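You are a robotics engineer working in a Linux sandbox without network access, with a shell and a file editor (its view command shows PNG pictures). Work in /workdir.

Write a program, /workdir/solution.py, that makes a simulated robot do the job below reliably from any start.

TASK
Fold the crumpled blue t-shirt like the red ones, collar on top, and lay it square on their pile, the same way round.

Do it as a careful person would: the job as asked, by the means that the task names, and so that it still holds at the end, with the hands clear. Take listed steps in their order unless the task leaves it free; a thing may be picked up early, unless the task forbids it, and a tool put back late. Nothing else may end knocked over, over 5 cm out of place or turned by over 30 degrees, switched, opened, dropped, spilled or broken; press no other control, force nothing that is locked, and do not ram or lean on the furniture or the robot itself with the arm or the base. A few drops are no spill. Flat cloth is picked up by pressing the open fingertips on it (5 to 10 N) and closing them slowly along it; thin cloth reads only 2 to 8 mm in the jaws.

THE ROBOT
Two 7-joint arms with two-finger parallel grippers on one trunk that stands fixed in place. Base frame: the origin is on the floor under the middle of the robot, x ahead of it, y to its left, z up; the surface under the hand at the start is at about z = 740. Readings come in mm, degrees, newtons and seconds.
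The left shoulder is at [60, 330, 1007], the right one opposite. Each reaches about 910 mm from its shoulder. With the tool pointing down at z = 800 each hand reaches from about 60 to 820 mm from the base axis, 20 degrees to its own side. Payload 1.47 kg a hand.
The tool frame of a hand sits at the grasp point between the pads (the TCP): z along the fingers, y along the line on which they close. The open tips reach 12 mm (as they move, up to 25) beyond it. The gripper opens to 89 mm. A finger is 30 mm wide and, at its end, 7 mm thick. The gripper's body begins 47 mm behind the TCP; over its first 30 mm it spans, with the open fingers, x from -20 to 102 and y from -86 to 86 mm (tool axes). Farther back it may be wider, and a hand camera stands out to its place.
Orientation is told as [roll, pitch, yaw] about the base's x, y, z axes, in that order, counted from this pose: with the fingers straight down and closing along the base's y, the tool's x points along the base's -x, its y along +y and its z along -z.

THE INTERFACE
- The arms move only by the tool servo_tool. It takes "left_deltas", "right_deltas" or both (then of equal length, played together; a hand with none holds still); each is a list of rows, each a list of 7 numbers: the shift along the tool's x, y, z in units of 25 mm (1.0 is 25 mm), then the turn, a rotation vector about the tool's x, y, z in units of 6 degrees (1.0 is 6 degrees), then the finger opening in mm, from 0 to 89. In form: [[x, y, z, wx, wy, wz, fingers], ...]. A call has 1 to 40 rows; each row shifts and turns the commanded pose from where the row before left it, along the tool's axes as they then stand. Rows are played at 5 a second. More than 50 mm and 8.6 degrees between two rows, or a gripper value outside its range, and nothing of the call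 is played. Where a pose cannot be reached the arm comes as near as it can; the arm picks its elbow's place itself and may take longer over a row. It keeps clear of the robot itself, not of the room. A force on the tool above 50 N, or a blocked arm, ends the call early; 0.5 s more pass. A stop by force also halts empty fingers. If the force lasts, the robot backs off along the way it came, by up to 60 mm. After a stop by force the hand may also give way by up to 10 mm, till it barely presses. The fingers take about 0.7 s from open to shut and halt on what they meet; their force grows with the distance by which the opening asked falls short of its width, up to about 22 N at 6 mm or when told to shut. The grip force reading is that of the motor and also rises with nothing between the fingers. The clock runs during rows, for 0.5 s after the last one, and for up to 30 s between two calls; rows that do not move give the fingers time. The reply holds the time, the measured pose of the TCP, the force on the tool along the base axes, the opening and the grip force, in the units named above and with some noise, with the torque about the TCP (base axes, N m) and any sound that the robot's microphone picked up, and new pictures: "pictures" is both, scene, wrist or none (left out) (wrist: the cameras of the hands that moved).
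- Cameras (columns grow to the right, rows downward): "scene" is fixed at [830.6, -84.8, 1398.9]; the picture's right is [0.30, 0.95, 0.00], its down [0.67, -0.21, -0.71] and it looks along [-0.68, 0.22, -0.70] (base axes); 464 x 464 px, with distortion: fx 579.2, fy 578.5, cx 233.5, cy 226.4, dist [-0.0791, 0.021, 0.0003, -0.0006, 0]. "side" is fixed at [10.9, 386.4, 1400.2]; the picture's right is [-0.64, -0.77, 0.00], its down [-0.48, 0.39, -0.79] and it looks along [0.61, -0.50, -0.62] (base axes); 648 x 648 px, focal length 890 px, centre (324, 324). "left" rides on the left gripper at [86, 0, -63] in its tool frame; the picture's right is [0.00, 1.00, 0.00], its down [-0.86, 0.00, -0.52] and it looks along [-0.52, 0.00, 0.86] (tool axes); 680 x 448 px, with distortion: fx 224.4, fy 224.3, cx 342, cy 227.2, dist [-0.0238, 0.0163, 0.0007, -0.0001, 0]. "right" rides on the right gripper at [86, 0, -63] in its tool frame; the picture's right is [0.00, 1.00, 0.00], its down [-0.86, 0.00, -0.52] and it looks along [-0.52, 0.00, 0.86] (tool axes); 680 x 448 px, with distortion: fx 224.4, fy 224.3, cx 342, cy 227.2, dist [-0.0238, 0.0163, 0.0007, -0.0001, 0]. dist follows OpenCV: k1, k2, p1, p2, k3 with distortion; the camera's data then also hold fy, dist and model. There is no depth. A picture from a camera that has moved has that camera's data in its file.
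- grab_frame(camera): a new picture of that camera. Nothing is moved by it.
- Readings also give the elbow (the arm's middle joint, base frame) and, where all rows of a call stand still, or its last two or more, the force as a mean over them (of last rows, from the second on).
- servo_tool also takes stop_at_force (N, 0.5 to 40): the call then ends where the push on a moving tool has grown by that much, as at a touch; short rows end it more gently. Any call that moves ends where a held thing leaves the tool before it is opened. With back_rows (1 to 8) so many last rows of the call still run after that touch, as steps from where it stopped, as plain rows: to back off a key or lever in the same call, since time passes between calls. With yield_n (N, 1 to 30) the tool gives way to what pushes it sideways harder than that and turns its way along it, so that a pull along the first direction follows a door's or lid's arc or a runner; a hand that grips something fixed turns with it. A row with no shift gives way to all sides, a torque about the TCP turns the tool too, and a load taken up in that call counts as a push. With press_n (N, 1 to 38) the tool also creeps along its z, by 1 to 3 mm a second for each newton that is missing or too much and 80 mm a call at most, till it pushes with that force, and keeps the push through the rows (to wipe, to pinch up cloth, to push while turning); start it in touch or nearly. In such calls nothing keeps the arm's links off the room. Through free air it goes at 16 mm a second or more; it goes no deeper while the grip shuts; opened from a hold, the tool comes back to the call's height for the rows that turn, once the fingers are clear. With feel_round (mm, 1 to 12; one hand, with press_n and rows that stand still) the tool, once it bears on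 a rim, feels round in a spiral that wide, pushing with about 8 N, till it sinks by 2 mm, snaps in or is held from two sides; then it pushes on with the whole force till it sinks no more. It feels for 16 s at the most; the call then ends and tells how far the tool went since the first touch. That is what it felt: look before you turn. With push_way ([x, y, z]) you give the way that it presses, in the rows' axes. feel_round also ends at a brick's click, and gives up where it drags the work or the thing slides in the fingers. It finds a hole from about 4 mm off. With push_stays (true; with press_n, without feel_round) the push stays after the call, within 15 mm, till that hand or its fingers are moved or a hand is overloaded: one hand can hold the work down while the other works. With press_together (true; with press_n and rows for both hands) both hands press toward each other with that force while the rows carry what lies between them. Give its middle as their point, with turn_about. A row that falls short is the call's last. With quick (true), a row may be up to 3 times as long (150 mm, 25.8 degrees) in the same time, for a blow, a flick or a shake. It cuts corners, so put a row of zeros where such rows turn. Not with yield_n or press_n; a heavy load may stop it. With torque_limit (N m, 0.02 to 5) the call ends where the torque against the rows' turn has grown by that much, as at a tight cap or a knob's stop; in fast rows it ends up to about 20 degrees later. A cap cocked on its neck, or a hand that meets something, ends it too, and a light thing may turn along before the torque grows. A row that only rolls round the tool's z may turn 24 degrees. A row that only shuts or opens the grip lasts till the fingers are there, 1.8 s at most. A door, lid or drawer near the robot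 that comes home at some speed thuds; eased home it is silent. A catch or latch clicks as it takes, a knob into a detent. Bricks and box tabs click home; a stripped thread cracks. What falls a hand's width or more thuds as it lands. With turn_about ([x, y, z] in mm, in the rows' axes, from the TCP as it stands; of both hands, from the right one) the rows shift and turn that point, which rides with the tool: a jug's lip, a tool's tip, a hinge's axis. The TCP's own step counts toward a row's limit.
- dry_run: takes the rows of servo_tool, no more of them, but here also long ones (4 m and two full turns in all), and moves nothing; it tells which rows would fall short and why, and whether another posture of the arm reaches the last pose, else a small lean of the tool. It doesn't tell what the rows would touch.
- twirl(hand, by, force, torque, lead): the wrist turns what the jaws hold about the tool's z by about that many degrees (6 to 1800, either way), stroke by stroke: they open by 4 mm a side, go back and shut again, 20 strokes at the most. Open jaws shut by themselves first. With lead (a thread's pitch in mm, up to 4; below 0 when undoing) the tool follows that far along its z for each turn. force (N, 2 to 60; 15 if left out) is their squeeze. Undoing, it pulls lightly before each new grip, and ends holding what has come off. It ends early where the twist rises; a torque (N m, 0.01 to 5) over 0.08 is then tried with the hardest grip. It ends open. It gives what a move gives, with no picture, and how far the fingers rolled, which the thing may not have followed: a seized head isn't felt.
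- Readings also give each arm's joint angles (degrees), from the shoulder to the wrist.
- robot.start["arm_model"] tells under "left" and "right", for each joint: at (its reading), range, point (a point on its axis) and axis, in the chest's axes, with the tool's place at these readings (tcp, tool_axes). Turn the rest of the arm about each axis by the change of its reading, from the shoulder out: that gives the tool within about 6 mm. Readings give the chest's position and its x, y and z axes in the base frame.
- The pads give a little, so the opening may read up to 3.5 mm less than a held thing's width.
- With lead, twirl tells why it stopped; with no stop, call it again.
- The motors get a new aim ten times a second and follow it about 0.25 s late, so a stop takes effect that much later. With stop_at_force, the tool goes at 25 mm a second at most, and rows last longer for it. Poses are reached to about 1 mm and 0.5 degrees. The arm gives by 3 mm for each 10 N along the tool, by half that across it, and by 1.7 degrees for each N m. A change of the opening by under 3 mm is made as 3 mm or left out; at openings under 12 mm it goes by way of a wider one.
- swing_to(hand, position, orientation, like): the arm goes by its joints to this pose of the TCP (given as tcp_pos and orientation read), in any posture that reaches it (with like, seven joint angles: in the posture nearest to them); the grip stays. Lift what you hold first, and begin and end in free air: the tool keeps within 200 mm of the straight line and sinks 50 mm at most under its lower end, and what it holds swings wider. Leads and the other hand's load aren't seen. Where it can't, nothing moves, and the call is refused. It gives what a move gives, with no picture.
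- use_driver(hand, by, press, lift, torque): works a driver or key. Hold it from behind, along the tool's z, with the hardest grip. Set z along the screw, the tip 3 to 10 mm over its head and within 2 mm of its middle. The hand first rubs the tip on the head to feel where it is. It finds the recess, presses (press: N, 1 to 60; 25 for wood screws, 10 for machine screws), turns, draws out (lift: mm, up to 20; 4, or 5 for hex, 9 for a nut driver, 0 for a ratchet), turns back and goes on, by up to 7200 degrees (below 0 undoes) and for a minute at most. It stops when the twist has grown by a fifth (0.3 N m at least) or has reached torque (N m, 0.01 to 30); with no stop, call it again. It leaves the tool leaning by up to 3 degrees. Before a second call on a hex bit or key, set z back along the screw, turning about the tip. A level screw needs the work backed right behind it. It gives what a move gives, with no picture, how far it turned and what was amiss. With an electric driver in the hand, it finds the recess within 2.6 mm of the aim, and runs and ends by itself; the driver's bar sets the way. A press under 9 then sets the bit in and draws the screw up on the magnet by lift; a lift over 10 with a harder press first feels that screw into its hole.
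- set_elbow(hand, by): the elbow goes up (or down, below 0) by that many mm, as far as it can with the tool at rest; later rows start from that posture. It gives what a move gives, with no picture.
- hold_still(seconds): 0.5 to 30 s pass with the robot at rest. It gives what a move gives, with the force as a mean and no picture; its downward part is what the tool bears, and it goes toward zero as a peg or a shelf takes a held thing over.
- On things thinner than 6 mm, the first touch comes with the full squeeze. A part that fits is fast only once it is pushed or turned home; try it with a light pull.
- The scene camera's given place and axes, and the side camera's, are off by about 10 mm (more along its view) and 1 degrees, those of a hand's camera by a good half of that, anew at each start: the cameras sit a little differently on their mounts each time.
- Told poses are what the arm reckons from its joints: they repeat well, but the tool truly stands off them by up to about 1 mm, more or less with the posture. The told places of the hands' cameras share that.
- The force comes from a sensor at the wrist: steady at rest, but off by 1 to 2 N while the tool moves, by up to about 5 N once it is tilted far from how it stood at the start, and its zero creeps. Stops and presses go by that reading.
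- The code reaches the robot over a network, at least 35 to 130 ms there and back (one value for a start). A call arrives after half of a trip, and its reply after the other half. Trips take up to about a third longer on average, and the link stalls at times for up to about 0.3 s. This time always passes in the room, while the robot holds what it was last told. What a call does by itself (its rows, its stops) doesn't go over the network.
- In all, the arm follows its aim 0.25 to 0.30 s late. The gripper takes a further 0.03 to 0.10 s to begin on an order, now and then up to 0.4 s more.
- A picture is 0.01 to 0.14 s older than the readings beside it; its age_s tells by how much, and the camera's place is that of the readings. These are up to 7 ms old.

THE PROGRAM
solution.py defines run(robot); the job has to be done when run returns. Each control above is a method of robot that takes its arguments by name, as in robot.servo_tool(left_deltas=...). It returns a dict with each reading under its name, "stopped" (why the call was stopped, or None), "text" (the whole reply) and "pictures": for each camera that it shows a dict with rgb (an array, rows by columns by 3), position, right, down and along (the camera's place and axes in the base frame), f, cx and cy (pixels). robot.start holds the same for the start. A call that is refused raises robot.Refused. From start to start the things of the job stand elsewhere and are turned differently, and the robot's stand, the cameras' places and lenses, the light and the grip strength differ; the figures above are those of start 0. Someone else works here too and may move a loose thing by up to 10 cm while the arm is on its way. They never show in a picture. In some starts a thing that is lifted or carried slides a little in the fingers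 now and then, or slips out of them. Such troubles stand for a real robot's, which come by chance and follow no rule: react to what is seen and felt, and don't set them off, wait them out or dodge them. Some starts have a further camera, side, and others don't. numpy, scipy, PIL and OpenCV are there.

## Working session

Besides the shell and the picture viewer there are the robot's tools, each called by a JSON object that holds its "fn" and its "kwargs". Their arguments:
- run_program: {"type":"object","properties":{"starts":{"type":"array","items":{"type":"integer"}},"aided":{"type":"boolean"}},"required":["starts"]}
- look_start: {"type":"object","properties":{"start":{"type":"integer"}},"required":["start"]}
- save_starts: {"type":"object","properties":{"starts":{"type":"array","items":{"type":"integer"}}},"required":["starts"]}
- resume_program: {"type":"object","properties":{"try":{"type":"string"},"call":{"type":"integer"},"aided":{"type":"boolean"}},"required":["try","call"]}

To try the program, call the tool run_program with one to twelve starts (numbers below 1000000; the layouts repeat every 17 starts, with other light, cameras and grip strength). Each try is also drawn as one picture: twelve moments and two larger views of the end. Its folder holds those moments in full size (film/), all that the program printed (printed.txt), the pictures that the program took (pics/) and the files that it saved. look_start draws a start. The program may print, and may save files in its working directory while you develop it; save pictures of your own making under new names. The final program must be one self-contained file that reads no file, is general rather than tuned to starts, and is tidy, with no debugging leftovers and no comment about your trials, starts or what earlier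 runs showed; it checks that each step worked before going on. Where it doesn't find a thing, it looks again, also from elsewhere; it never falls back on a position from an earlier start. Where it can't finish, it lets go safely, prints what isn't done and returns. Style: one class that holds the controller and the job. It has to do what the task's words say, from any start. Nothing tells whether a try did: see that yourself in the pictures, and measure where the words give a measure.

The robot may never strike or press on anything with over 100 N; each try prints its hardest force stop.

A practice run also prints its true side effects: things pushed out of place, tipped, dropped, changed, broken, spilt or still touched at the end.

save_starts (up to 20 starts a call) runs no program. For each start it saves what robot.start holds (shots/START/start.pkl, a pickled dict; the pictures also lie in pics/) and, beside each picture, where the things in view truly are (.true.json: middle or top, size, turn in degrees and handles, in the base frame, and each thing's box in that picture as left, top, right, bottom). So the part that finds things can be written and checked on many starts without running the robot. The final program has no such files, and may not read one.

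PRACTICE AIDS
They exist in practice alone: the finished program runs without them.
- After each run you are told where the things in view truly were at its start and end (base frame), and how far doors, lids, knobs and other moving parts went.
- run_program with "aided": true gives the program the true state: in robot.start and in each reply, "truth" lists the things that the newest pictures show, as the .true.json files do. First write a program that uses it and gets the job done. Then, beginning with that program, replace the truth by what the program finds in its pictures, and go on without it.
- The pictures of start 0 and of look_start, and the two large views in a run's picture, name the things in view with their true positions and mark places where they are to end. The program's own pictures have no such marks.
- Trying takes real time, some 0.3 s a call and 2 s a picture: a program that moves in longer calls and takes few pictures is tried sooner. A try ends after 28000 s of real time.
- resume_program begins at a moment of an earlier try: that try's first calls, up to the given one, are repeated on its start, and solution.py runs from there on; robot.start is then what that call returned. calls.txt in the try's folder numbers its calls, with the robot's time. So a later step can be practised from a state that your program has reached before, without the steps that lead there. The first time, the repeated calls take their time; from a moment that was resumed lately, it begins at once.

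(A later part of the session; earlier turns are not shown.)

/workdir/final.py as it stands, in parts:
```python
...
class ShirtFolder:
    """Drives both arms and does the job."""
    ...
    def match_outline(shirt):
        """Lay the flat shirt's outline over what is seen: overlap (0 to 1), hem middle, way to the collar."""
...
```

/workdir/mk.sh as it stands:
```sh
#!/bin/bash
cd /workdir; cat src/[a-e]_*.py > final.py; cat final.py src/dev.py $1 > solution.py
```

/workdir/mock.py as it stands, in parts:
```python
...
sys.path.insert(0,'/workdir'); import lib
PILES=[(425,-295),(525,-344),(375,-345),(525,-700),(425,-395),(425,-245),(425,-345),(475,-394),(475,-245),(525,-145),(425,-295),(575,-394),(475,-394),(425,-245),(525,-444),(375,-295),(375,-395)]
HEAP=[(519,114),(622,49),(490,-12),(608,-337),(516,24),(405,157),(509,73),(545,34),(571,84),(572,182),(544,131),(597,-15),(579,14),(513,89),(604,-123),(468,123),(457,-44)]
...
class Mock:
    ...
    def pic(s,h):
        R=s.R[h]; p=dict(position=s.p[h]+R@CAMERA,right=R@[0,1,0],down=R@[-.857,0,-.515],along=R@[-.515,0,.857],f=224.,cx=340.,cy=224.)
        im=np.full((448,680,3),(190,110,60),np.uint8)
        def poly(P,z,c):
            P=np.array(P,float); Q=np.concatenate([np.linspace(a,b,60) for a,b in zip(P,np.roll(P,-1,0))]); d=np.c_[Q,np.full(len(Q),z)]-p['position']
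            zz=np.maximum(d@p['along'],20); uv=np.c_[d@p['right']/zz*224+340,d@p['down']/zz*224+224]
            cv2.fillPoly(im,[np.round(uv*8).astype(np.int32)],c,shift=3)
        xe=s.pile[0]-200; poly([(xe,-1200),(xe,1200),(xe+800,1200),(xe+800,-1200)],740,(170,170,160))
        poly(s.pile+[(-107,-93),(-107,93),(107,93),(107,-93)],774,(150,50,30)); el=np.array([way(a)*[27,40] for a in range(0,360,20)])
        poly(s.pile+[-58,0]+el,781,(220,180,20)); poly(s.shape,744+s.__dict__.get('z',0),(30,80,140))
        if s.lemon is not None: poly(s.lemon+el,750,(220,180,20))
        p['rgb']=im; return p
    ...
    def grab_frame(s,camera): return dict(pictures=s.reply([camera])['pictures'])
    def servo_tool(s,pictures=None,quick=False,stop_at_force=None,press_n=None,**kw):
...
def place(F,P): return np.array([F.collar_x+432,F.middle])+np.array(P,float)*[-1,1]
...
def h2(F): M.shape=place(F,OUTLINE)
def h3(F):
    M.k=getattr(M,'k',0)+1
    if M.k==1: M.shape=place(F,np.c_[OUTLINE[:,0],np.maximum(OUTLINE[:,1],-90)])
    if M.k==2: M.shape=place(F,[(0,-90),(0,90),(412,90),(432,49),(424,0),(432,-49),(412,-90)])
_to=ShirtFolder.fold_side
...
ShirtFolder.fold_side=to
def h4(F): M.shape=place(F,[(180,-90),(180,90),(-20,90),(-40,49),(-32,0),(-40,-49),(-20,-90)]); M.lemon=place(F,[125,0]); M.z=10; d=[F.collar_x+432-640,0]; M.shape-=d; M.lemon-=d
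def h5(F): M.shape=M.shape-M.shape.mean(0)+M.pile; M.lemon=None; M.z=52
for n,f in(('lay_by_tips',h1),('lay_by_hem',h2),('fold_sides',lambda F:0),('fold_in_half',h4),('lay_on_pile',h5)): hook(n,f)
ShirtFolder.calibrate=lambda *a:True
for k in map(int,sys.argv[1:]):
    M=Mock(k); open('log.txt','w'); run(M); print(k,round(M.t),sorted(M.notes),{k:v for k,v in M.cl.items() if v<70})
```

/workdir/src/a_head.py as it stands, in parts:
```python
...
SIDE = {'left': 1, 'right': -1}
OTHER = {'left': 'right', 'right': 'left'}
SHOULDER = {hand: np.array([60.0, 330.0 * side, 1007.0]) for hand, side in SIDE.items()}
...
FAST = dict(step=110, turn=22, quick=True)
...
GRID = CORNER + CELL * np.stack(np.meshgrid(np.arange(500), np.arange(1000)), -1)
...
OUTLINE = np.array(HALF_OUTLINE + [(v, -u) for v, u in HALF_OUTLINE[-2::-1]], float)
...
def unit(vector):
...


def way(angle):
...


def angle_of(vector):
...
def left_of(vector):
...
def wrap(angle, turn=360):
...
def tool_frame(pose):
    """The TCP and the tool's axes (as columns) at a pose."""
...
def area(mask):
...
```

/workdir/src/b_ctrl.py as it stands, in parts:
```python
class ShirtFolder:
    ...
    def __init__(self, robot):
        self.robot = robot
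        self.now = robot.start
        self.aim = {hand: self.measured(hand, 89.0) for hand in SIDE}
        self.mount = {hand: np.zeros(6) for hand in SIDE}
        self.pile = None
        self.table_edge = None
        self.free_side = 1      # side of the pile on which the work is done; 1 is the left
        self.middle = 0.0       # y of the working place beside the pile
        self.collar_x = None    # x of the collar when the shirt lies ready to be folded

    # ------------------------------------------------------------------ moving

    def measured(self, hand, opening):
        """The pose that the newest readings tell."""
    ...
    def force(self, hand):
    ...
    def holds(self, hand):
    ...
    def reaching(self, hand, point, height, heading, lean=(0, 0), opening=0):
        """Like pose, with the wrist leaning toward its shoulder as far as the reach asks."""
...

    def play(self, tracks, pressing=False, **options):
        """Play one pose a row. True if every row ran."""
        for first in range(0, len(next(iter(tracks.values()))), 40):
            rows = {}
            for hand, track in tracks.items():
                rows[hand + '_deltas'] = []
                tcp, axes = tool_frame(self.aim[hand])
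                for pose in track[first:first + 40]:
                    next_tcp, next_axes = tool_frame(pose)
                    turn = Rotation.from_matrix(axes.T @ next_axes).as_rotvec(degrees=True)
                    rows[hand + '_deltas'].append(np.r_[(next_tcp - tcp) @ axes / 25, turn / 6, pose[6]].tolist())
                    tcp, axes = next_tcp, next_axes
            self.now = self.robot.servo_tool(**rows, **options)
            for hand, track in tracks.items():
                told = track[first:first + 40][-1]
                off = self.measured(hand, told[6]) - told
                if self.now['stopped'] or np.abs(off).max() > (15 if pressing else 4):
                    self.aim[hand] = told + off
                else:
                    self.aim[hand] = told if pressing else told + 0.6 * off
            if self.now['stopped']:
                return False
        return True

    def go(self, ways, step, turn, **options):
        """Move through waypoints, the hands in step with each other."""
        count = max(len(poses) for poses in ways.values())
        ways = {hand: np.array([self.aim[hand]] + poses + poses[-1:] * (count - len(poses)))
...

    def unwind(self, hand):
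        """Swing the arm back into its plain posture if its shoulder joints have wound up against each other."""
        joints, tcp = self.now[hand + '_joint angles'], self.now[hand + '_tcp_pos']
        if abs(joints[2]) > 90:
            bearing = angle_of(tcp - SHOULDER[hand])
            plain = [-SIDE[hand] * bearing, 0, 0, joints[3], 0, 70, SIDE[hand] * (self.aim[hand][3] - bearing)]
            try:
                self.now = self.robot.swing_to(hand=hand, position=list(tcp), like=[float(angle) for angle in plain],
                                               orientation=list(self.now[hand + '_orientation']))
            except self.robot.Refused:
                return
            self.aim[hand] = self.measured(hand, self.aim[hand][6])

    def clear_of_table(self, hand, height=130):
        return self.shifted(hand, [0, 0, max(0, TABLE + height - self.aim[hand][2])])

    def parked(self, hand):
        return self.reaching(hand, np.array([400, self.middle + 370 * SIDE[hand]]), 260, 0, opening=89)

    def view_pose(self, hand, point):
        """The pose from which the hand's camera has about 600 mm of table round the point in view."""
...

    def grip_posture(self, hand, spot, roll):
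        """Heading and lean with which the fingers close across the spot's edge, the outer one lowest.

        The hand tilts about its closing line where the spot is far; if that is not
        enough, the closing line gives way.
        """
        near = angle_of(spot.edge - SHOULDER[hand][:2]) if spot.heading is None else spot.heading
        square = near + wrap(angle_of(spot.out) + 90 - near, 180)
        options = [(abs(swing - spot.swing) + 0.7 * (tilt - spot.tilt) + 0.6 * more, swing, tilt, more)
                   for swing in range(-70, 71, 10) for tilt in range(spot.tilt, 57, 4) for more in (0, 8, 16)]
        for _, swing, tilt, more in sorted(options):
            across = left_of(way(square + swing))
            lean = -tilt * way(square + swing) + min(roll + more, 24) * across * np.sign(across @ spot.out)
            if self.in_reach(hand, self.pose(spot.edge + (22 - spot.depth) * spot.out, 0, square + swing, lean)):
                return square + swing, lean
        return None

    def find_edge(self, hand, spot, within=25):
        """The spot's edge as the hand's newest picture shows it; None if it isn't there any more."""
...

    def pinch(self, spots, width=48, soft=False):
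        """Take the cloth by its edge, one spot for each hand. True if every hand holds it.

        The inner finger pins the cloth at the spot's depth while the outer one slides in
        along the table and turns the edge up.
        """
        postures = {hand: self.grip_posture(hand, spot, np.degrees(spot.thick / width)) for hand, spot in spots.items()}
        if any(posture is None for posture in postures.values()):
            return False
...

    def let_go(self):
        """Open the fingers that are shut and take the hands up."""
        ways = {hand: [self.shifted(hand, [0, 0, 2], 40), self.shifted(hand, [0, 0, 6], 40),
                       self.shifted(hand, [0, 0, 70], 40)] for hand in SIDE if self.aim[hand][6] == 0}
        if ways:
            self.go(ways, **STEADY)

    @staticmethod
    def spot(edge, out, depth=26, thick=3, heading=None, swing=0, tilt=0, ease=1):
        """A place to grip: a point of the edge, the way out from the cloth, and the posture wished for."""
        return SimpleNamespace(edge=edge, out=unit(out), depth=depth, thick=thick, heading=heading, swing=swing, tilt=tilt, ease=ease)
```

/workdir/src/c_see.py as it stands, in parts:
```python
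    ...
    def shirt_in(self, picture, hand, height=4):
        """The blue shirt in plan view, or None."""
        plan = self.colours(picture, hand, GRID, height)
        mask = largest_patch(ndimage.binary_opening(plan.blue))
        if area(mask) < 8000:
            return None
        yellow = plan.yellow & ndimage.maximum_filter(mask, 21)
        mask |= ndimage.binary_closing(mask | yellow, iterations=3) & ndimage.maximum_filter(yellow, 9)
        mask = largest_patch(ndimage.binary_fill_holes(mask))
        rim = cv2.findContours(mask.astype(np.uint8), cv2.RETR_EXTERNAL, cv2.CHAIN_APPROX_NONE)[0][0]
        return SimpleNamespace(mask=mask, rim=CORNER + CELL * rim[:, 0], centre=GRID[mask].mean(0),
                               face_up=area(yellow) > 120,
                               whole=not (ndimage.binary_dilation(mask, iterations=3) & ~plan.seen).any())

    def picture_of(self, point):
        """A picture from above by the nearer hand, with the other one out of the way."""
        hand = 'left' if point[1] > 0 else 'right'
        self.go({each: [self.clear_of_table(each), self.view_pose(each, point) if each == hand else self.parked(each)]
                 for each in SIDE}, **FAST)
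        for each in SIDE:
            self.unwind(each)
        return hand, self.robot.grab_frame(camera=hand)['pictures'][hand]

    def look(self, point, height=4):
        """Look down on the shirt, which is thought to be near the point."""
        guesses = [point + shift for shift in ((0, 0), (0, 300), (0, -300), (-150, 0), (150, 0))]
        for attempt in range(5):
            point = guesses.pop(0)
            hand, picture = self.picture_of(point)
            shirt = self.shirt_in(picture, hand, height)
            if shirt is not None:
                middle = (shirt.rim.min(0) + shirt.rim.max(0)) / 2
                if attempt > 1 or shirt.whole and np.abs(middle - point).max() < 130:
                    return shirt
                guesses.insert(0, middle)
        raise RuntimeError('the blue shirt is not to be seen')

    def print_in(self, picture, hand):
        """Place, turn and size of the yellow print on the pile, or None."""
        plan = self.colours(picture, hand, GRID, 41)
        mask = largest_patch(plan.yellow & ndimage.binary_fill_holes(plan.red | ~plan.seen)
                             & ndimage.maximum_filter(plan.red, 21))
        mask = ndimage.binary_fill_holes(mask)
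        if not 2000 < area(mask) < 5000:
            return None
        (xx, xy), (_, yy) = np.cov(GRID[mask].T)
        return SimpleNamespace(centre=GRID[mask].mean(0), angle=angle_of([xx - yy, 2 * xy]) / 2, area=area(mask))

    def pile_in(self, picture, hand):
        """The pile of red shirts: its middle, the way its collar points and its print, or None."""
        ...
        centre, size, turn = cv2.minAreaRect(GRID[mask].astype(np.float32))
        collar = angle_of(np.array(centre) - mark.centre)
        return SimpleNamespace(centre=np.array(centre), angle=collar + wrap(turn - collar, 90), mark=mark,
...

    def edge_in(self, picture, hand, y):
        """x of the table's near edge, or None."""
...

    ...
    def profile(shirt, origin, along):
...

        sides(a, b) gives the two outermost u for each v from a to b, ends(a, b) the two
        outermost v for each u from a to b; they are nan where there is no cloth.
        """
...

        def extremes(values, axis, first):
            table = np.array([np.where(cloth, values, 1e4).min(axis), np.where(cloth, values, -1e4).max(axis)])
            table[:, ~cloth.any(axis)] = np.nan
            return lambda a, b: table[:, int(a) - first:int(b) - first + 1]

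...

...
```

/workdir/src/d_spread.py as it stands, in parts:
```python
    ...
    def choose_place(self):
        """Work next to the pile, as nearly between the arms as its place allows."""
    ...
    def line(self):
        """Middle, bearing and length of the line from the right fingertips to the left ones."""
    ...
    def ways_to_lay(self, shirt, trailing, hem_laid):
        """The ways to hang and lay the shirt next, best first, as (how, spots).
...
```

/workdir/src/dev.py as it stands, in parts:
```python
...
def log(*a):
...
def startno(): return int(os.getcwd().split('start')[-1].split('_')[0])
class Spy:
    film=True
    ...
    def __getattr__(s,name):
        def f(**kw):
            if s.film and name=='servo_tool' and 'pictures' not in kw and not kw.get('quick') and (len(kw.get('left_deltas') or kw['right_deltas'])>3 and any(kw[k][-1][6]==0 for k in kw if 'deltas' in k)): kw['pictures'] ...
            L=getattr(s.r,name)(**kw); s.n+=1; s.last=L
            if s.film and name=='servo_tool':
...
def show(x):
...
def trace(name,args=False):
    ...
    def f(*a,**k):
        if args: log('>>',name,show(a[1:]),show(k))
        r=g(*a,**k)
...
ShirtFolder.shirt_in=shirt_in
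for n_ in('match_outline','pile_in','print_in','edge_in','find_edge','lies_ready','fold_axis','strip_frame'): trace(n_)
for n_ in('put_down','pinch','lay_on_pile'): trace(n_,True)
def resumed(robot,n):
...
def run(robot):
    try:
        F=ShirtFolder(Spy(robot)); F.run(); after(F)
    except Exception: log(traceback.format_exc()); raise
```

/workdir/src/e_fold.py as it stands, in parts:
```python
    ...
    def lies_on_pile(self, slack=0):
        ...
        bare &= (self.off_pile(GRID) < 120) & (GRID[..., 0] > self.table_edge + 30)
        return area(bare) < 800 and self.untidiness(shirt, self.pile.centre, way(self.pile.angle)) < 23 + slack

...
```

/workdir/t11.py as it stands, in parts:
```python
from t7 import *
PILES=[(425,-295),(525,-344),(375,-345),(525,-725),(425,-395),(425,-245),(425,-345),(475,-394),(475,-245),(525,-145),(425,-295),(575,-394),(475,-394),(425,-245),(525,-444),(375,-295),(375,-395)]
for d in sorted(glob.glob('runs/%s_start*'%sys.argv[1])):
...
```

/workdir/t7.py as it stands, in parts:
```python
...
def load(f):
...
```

```bash
cd /workdir; cat > ed.py <<'E'
def sub(f,a,b,n=1):
    s=open(f).read(); assert s.count(a)>=1,(f,a); s=s.replace(a,b) if n==0 else s.replace(a,b,n); open(f,'w').write(s)
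def cut(f,a,b,new):
    s=open(f).read(); i=s.index(a); j=s.index(b,i) if b else len(s); open(f,'w').write(s[:i]+new+s[j:])
A,B,C,D,E='src/a_head.py','src/b_ctrl.py','src/c_see.py','src/d_spread.py','src/e_fold.py'
E
python3 - <<'EOF'
from ed import *
sub(B,"""        self.collar_x = None    # x of the collar when the shirt lies ready to be folded
""","""        self.collar_x = None    # x of the collar when the shirt lies ready to be folded
        self.slack = 0          # by how much the checks are eased in later attempts
""")
cut(B,"    def play(","    def go(",'''    def play(self, tracks, pressing=False, **options):
        """Play one pose a row. True if the hands got to the last one."""
        for first in range(0, len(next(iter(tracks.values()))), 40):
            rows = {}
            for hand, track in tracks.items():
                rows[hand + '_deltas'] = []
                tcp, axes = tool_frame(self.aim[hand])
                for pose in track[first:first + 40]:
                    next_tcp, next_axes = tool_frame(pose)
                    turn = Rotation.from_matrix(axes.T @ next_axes).as_rotvec(degrees=True)
                    rows[hand + '_deltas'].append(np.r_[(next_tcp - tcp) @ axes / 25, turn / 6, pose[6]].tolist())
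                    tcp, axes = next_tcp, next_axes
            self.now = self.robot.servo_tool(**rows, **options)
            arrived = not self.now['stopped']
            for hand, track in tracks.items():
                told = track[first:first + 40][-1]
                off = self.measured(hand, told[6]) - told
                if self.now['stopped'] or np.abs(off).max() > (15 if pressing else 4):
                    self.aim[hand] = told + off
                else:
                    self.aim[hand] = told if pressing else told + 0.6 * off
                arrived = arrived and np.abs(off).max() < 20
            if not arrived:
                return False
        return True

''')
cut(B,"    def unwind(","    def clear_of_table(",'''    def unwind(self):
        """Swing an empty arm back into its plain posture if its joints have wound up against each other."""
        joints = {hand: self.now[hand + '_joint angles'] for hand in SIDE}
        wound = [hand for hand in SIDE if max(abs(joints[hand][2]), abs(joints[hand][4])) > 70 or joints[hand][5] < 0]
        if wound:
            self.go({hand: [self.clear_of_table(hand), self.parked(hand)] for hand in SIDE}, **FAST)
        for hand in wound:
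            tcp = tool_frame(self.parked(hand))[0]
            turn = float(-SIDE[hand] * angle_of(tcp - SHOULDER[hand]))
            try:
                self.now = self.robot.swing_to(hand=hand, position=tcp.tolist(), orientation=[0, 0, 180],
                                               like=[turn, -27, 0, 133, 0, 74, turn])
            except self.robot.Refused:
                continue
            self.aim[hand] = self.measured(hand, self.aim[hand][6])

''')
sub(B,'''        return self.reaching(hand, np.array([400, self.middle + 370 * SIDE[hand]]), 260, 0, opening=89)''',
'''        return self.pose([400, np.clip(self.middle + 370 * SIDE[hand], -620, 620)], 260, 0, opening=89)''')
cut(B,"    def grip_posture(","        near = angle_of(",'''    def off_pile(self, points):
        """How far points lie outside the pile's outline; below 0 inside it."""
        along = way(self.pile.angle)
        local = np.abs((points - self.pile.centre) @ np.array([along, left_of(along)]).T)
        return (local - [self.pile.length / 2 + 6, self.pile.width / 2 + 6]).max(-1)

    def grip_posture(self, hand, spot, roll=4):
        """Heading and lean with which the fingers close across the spot's edge, the outer one lowest; or None.

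        The hand tilts about its closing line where the spot is far; if that is not
        enough, the closing line gives way.
        """
        if self.off_pile(spot.edge + np.outer([28, -spot.depth], spot.out)).min() < 0:
            return None
''')
cut(B,"    def pinch(","    def let_go(",'''    def pinch(self, spots, width=48):
        """Take the cloth by its edge, one spot for each hand. True if every hand holds it.

        The inner finger pins the cloth at the spot's depth while the outer one slides in
        along the table and turns the edge up.
        """
        postures = {hand: self.grip_posture(hand, spot, np.degrees(spot.thick / width)) for hand, spot in spots.items()}
        if not all(postures.values()):
            return False

        def at(hand, opening, height):
            spot, (heading, lean) = spots[hand], postures[hand]
            axes = tool_frame(self.pose(spot.edge, 0, heading, lean))[1]
            outward = axes[:, 1] * np.sign(axes[:2, 1] @ spot.out)
            point = spot.edge - spot.depth * spot.out + outward[:2] * opening / 2
            point = point + axes[:2, 0] * np.clip(56 * axes[2, 0], -14, 14)
            return self.pose(point, height + abs(outward[2]) * opening / 2, heading, lean, opening)

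        self.unwind()
        ways = {}
        for hand in SIDE:
            if hand in spots:
                hover = at(hand, width, 75)
                beside = self.reaching(hand, hover[:2] + [0, 70 * SIDE[hand]], 145, hover[3], hover[4:6], width)
                ways[hand] = [self.clear_of_table(hand), beside, hover]
            else:
                ways[hand] = [self.clear_of_table(hand), self.parked(hand)]
        if not self.go(ways, **FAST, pictures='wrist'):
            return False
        for hand, spot in spots.items():
            edge = self.find_edge(hand, spot)
            if edge is None:
                return False
            overhang = self.table_edge + 4 - (edge + (width - spot.depth) * spot.out)[0]
            spot.edge = edge + [max(overhang, 0), 0]

        idle = {hand: self.force(hand)[2] for hand in spots}
        low = {hand: -1.5 for hand in spots}
        tracks = {hand: [at(hand, width, height) for height in (50, 24, 8, 1, -1.5, -1.5)] for hand in spots}
        for _ in range(5):
            if not self.play(tracks, pressing=True):
                return False
            light = [hand for hand in spots if self.force(hand)[2] - idle[hand] < 3]
            if not light:
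                break
            for hand in light:
                low[hand] -= 1.2
            tracks = {hand: [at(hand, width, low[hand])] for hand in spots}
        shares = np.r_[np.linspace(1, 0, 5), 0]
        tracks = {hand: [np.r_[at(hand, width * ahead, low[hand] + (1 - ahead) ** 2 * spot.ease)[:6], width * share]
                         for share, ahead in zip(shares, np.r_[shares[1:], 0])] for hand, spot in spots.items()}
        return self.play(tracks, pressing=True) and all(self.holds(hand) for hand in spots)

    def grab(self, hand, point):
        """Feel down onto the cloth at the point and pinch up what lies there. True if the hand holds it."""
        def at(height):
            return self.reaching(hand, point, height, angle_of(point - SHOULDER[hand][:2]), opening=56)

        self.unwind()
        other = OTHER[hand]
        if not self.go({hand: [self.clear_of_table(hand, 170), at(170), at(100)],
                        other: [self.clear_of_table(other), self.parked(other)]}, **FAST):
            return False
        self.go({hand: [at(-8)]}, step=10, turn=8, stop_at_force=4)
        self.play({hand: [np.r_[self.aim[hand][:6], opening] for opening in (56, 56, 48, 40, 32, 24, 16, 0, 0)]}, press_n=8)
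        return self.holds(hand)

''')
cut(B,"    def spot(",None,'''    def spot(edge, out, depth=26, thick=3, heading=None, swing=0, tilt=0, ease=1):
        """A place to grip: a point of the edge, the way out from the cloth, and the posture wished for.

        The inner finger is set down depth inside the edge, and the hand rises by ease as it shuts.
        """
        return SimpleNamespace(edge=edge, out=unit(out), depth=depth, thick=thick,
                               heading=heading, swing=swing, tilt=tilt, ease=ease)

''')
cut(C,"    def picture_of(","    def print_in(",'''    def picture_of(self, point):
        """A picture from above by the nearer hand, with the other one out of the way."""
        hand = 'left' if point[1] > 0 else 'right'
        for _ in range(3):
            self.unwind()
            if self.go({each: [self.clear_of_table(each), self.view_pose(each, point) if each == hand else self.parked(each)]
                        for each in SIDE}, **FAST):
                break
        return self.robot.grab_frame(camera=hand)['pictures'][hand], hand

    def look(self, point, height=4):
        """Look down on the shirt, which is thought to be near the point."""
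        guesses = [point + shift for shift in ((0, 0), (0, 300), (0, -300), (-150, 0), (150, 0))]
        for attempt in range(5):
            point = guesses.pop(0)
            picture, hand = self.picture_of(point)
            if self.follow_pile(picture, hand, 35):
                self.choose_place()
            shirt = self.shirt_in(picture, hand, height)
            if shirt is not None:
                middle = (shirt.rim.min(0) + shirt.rim.max(0)) / 2
                if attempt > 1 or shirt.whole and np.abs(middle - point).max() < 130:
                    return shirt
                guesses.insert(0, middle)
        raise RuntimeError('the blue shirt is not to be seen')

''')
sub(C,'''                               face_up=area(yellow) > 120,
''','''                               face_up=area(yellow) > 120, mark=GRID[yellow].mean(0) if yellow.any() else None,
''')
cut(C,"        collar = angle_of(np.array(centre)","    def edge_in(",'''        offset = np.array(centre) - mark.centre
        angle = angle_of(offset) + wrap(turn - angle_of(offset), 90)
        return SimpleNamespace(centre=mark.centre + (offset @ way(angle)) * way(angle), angle=angle, mark=mark,
                               length=max(size), width=min(size))

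    def follow_pile(self, picture, hand, least):
        """Take note if the picture shows that the pile's print has moved by more than least. True if so."""
        mark, pile = self.print_in(picture, hand), self.pile
        if mark is None or mark.area < 0.85 * pile.mark.area or np.linalg.norm(mark.centre - pile.mark.centre) < least:
            return False
        pile.angle += wrap(mark.angle - pile.mark.angle, 180)
        pile.centre = mark.centre + np.linalg.norm(pile.centre - pile.mark.centre) * way(pile.angle)
        pile.mark = mark
        return True

''')
sub(C,"they are nan where there is no cloth","they are 0 where there is no cloth")
sub(C,"table[:, ~cloth.any(axis)] = np.nan","table[:, ~cloth.any(axis)] = 0")
EOF
./mk.sh v1.py;  python3 t11.py '01[46]'
```

```text
014_start109 014:hem/along/along 023:along/along/along 034:along/along/along 044:along/along/along 054:along/along/along 064:READY 080:strip 142-172 L436 089:pack 14 101:pile 9
014_start127 014:hem/along/along 024:READY 034:along/along/along 043:along/along/along- 052:along/along/along 064:READY 080:strip 140-152 L432 089:pack 10 102:pile 23
014_start132 014:hem/along/along 026:READY 043:strip 137-159 L420 052:pack 15 065:pile 14
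014_start136 014:hem/along/along 024:READY 041:strip 141-159 L427 051:pack 11 064:pile 15
014_start18 014:hem/along-/along 024:along/along/along- 035:along/along/along 045:READY 055:along/along/along 065:READY
014_start28 014:hem/along/along 024:READY 041:strip 165-214 L424 050:pack 21 062:pile 38
014_start36 014:hem/along/along 024:READY 041:strip 131-201 L428 050:pack 16 062:pile 23
014_start46 014:hem/along/along 024:READY 041:strip 145-172 L428 051:pack 13 064:pile 11
014_start55 014:hem/along/along 024:READY 041:strip 169-194 L428 049:pack 15 061:pile 16
014_start73 013:hem/along/along 022:along/along/along 031:along/along/along 042:along/along/along 050:along/along/along 061:along/along/along 068:along/along/along 078:along/along/along 086:along/along/along 097:along/along/along 107:along/along/along
014_start91 014:hem/along/along 024:along/along/along 035:along/along/along 045:READY 061:strip 131-197 L421 070:pack 18 082:pile 27
014_start99 014:hem/along-/along 024:along/along/along 034:along/along/along 044:along/along/along 055:along/along/along 065:along/along/along 076:along/along/along 085:along/along/along 093:along/along/along 104:READY
016_start204 014:hem/along/along 025:READY 038:READY
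016_start222 015:hem/along/along 026:READY 051:strip 4-185 L381 053:strip 108-186 L391 055:strip 132-185 L399 065:pack 84 079:pile 133
016_start240 014:hem/along/along 025:READY 048:strip 149-201 L428 059:pack 25 073:pile 33
016_start249 014:hem/along-/along 017:along-/along/along 019:along-/along/along 021:along-/along/along 023:along-/along/along
016_start259 014:hem/along/along 025:READY 037:along/along/along
016_start277 014:hem/along/along 025:READY 036:along/along/along
016_start295 014:hem/along/along 024:READY 035:along/along/along
016_start313 014:hem/along/along 025:READY 051:strip 157-176 L413 053:strip 157-175 L422 055:strip 157-177 L425 065:pack 19 078:pile 140
016_start338 014:hem/along/along 025:READY 037:READY
016_start354 014:hem/along-/along 025:READY 050:strip 161-191 L433 060:pack 9 071:pile 11
016_start373 014:hem/along/along 025:READY 047:strip 157-177 L429 057:pack 11 068:pile 13
016_start384 013:hem/along/along 024:along/along/along 033:along/along/along
```

```bash
cd /workdir; cat > t12.py <<'E'
from t7 import *
ims=[]
for f in sys.argv[1:]:
    F,s,pic,hand=load(f); F.slack=0; im=cv2.imread(f[:-3]+'png'); c=(s.rim.min(0)+s.rim.max(0))/2
    P=lambda p:(int(300-(p[1]-c[1])),int(300-(p[0]-c[0])))
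    fit=F.match_outline(s); cv2.polylines(im,[np.array([P(fit.hem+v*fit.along+u*left_of(fit.along)) for v,u in OUTLINE])],True,(0,255,0),1)
    for how,sp in F.ways_to_lay(s,None,True):
        if sp and all(F.grip_posture(a,b) for a,b in sp.items()):
            for h,x in sp.items(): cv2.line(im,P(x.edge-x.depth*x.out),P(x.edge+22*x.out),(0,0,255) if h=='left' else (0,255,255),4)
            cv2.putText(im,'%s %.2f'%(how,fit.overlap),(250,560),0,1,(0,0,255),2); break
    ims.append(cv2.resize(im,(390,390),interpolation=cv2.INTER_AREA))
while len(ims)%4: ims.append(ims[0]*0)
cv2.imwrite('v/m.png',np.vstack([np.hstack(ims[i:i+4]) for i in range(0,len(ims),4)]))
E
python3 t12.py runs/014_start73/look_{022,050}.pkl runs/014_start99/look_{024,055}.pkl runs/014_start109/look_{023,080}.pkl runs/014_start91/look_024.pkl runs/016_start384/look_024.pkl runs/014_start18/look_024.pkl runs/016_start240/look_{036,048,059}.pkl
python3 - <<'EOF'
from ed import *
sub(E,"way(self.pile.angle)) < 23 + slack","way(self.pile.angle)) < 21 + slack")
sub('src/dev.py',"'fold_axis','strip_frame')","'fold_axis','strip_frame','untidiness','lies_on_pile','fold_in_half')")
sub('src/dev.py',"('put_down','pinch','lay_on_pile')","('trail','fetch','pinch','lay_on_pile','lay_by_tips','lay_by_hem','push_pile','fold_sides')")
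sub('src/dev.py',"            L=getattr(s.r,name)(**kw)","            if s.moved['clock']>LIMIT: raise Enough()\n            L=getattr(s.r,name)(**kw)")
sub('src/dev.py',"class Spy:","LIMIT=1e9\nclass Enough(Exception): pass\nclass Spy:")
sub('src/dev.py',"    except Exception: log(traceback.format_exc()); raise","    except Enough: log('ENOUGH')\n    except Exception: log(traceback.format_exc())")
sub('src/dev.py',"        if args: log('>>',name,show(a[1:]),show(k))","        if args: log('>>',name,show(a[1:]) if name in('pinch','push_pile','trail') else show(a[2:]),show(k))")
sub('mock.py',"(525,-700)","(525,-725)")
cut('mock.py',"def h3(F):","def h4(F)",'''_to=ShirtFolder.turn_in
def to(F,spots,near,height):
    M.stage='turn_in'; _to(F,spots,near,height); M.stage='after turn_in'
    H=M.__dict__.setdefault('H',{h:[157,1] for h in SIDE})
    for sp in spots.values():
        if (F.collar_x+432-sp.edge[0])<200: H[near][0]=88
        else: H[near][1]=0
    def half(h,sg): return [(v,sg*u) for v,u in [(0,H[h][0]),(230,H[h][0])]+([(252,157),(252,195),(330,228),(392,145)] if H[h][1] else [(252,90),(412,92)])+[(432,49)]]
    M.shape=place(F,half('left',1)+[(424,0)]+half('right',-1)[::-1])
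ShirtFolder.turn_in=to
_pp=ShirtFolder.push_pile
def pp(F,target,lean):
    M.stage='push'; _pp(F,target,lean); M.stage='after push'
    if lean: M.shape=M.shape+target-M.pile; M.lemon=M.lemon+target-M.pile
    M.pile=np.array(target)
ShirtFolder.push_pile=pp
''')
sub('mock.py',"def h5(F): M.shape=M.shape-M.shape.mean(0)+M.pile; M.lemon=None; M.z=52","def h5(F): d=M.pile-(M.shape.min(0)+M.shape.max(0))/2; M.shape=M.shape+d; M.lemon=M.lemon+d; M.z=52")
sub('mock.py',"('lay_on_pile',h5)","('carry_to_pile',h5)")
sub('mock.py',"poly(s.lemon+el,750,","poly(s.lemon+el,744+s.z,")
sub('mock.py',"run(M); print(k,","run(M); print(open('log.txt').read().partition('Traceback')[2],end=''); print(k,")
EOF
./mk.sh v1.py; for k in 0 2 3 5 8 9 11 14; do python3 mock.py $k; done
```

```text
0 112 ['fold_in_half:right twist-150', 'turn_in:right lean>50'] {'lay_by_tips': 59, 'lay_by_hem': 51, 'carry_to_pile': 42}
2 112 ['fold_in_half:right twist-150'] {'lay_by_tips': 54, 'lay_by_hem': 50, 'carry_to_pile': 42}
Not done: the pile could not be slid back to its place
3 127 ['fold_in_half:left twist140', 'fold_in_half:left twist150'] {'lay_by_tips': -8, 'after lay_by_tips': 59, 'turn_in': 52, 'after turn_in': 44, 'carry_to_pile': 42}
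5 112 ['fold_in_half:right twist-150', 'fold_in_half:right twist-160', 'turn_in:right lean>50'] {'lay_by_tips': 58, 'lay_by_hem': 51, 'carry_to_pile': 42}
8 112 ['fold_in_half:right twist-150', 'fold_in_half:right twist-160', 'turn_in:right lean>50'] {'lay_by_tips': 58, 'lay_by_hem': 49, 'carry_to_pile': 42}
9 117 ['fold_in_half:right twist-150', 'fold_in_half:right twist-160'] {'lay_by_tips': 53, 'lay_by_hem': 26, 'turn_in': 50, 'after turn_in': 44, 'carry_to_pile': 43}
11 112 ['fold_in_half:left twist140', 'fold_in_half:right twist-150', 'turn_in:left lean>50', 'turn_in:right lean>50'] {'lay_by_tips': 42, 'turn_in': 34, 'carry_to_pile': 42}
14 113 ['after carry_to_pile:left lean>50', 'carry_to_pile:left lean>50', 'fold_in_half:left twist140', 'fold_in_half:right twist-150'] {'lay_by_tips': 52, 'lay_by_hem': 37, 'turn_in': 68, 'carry_to_pile': 42}
```

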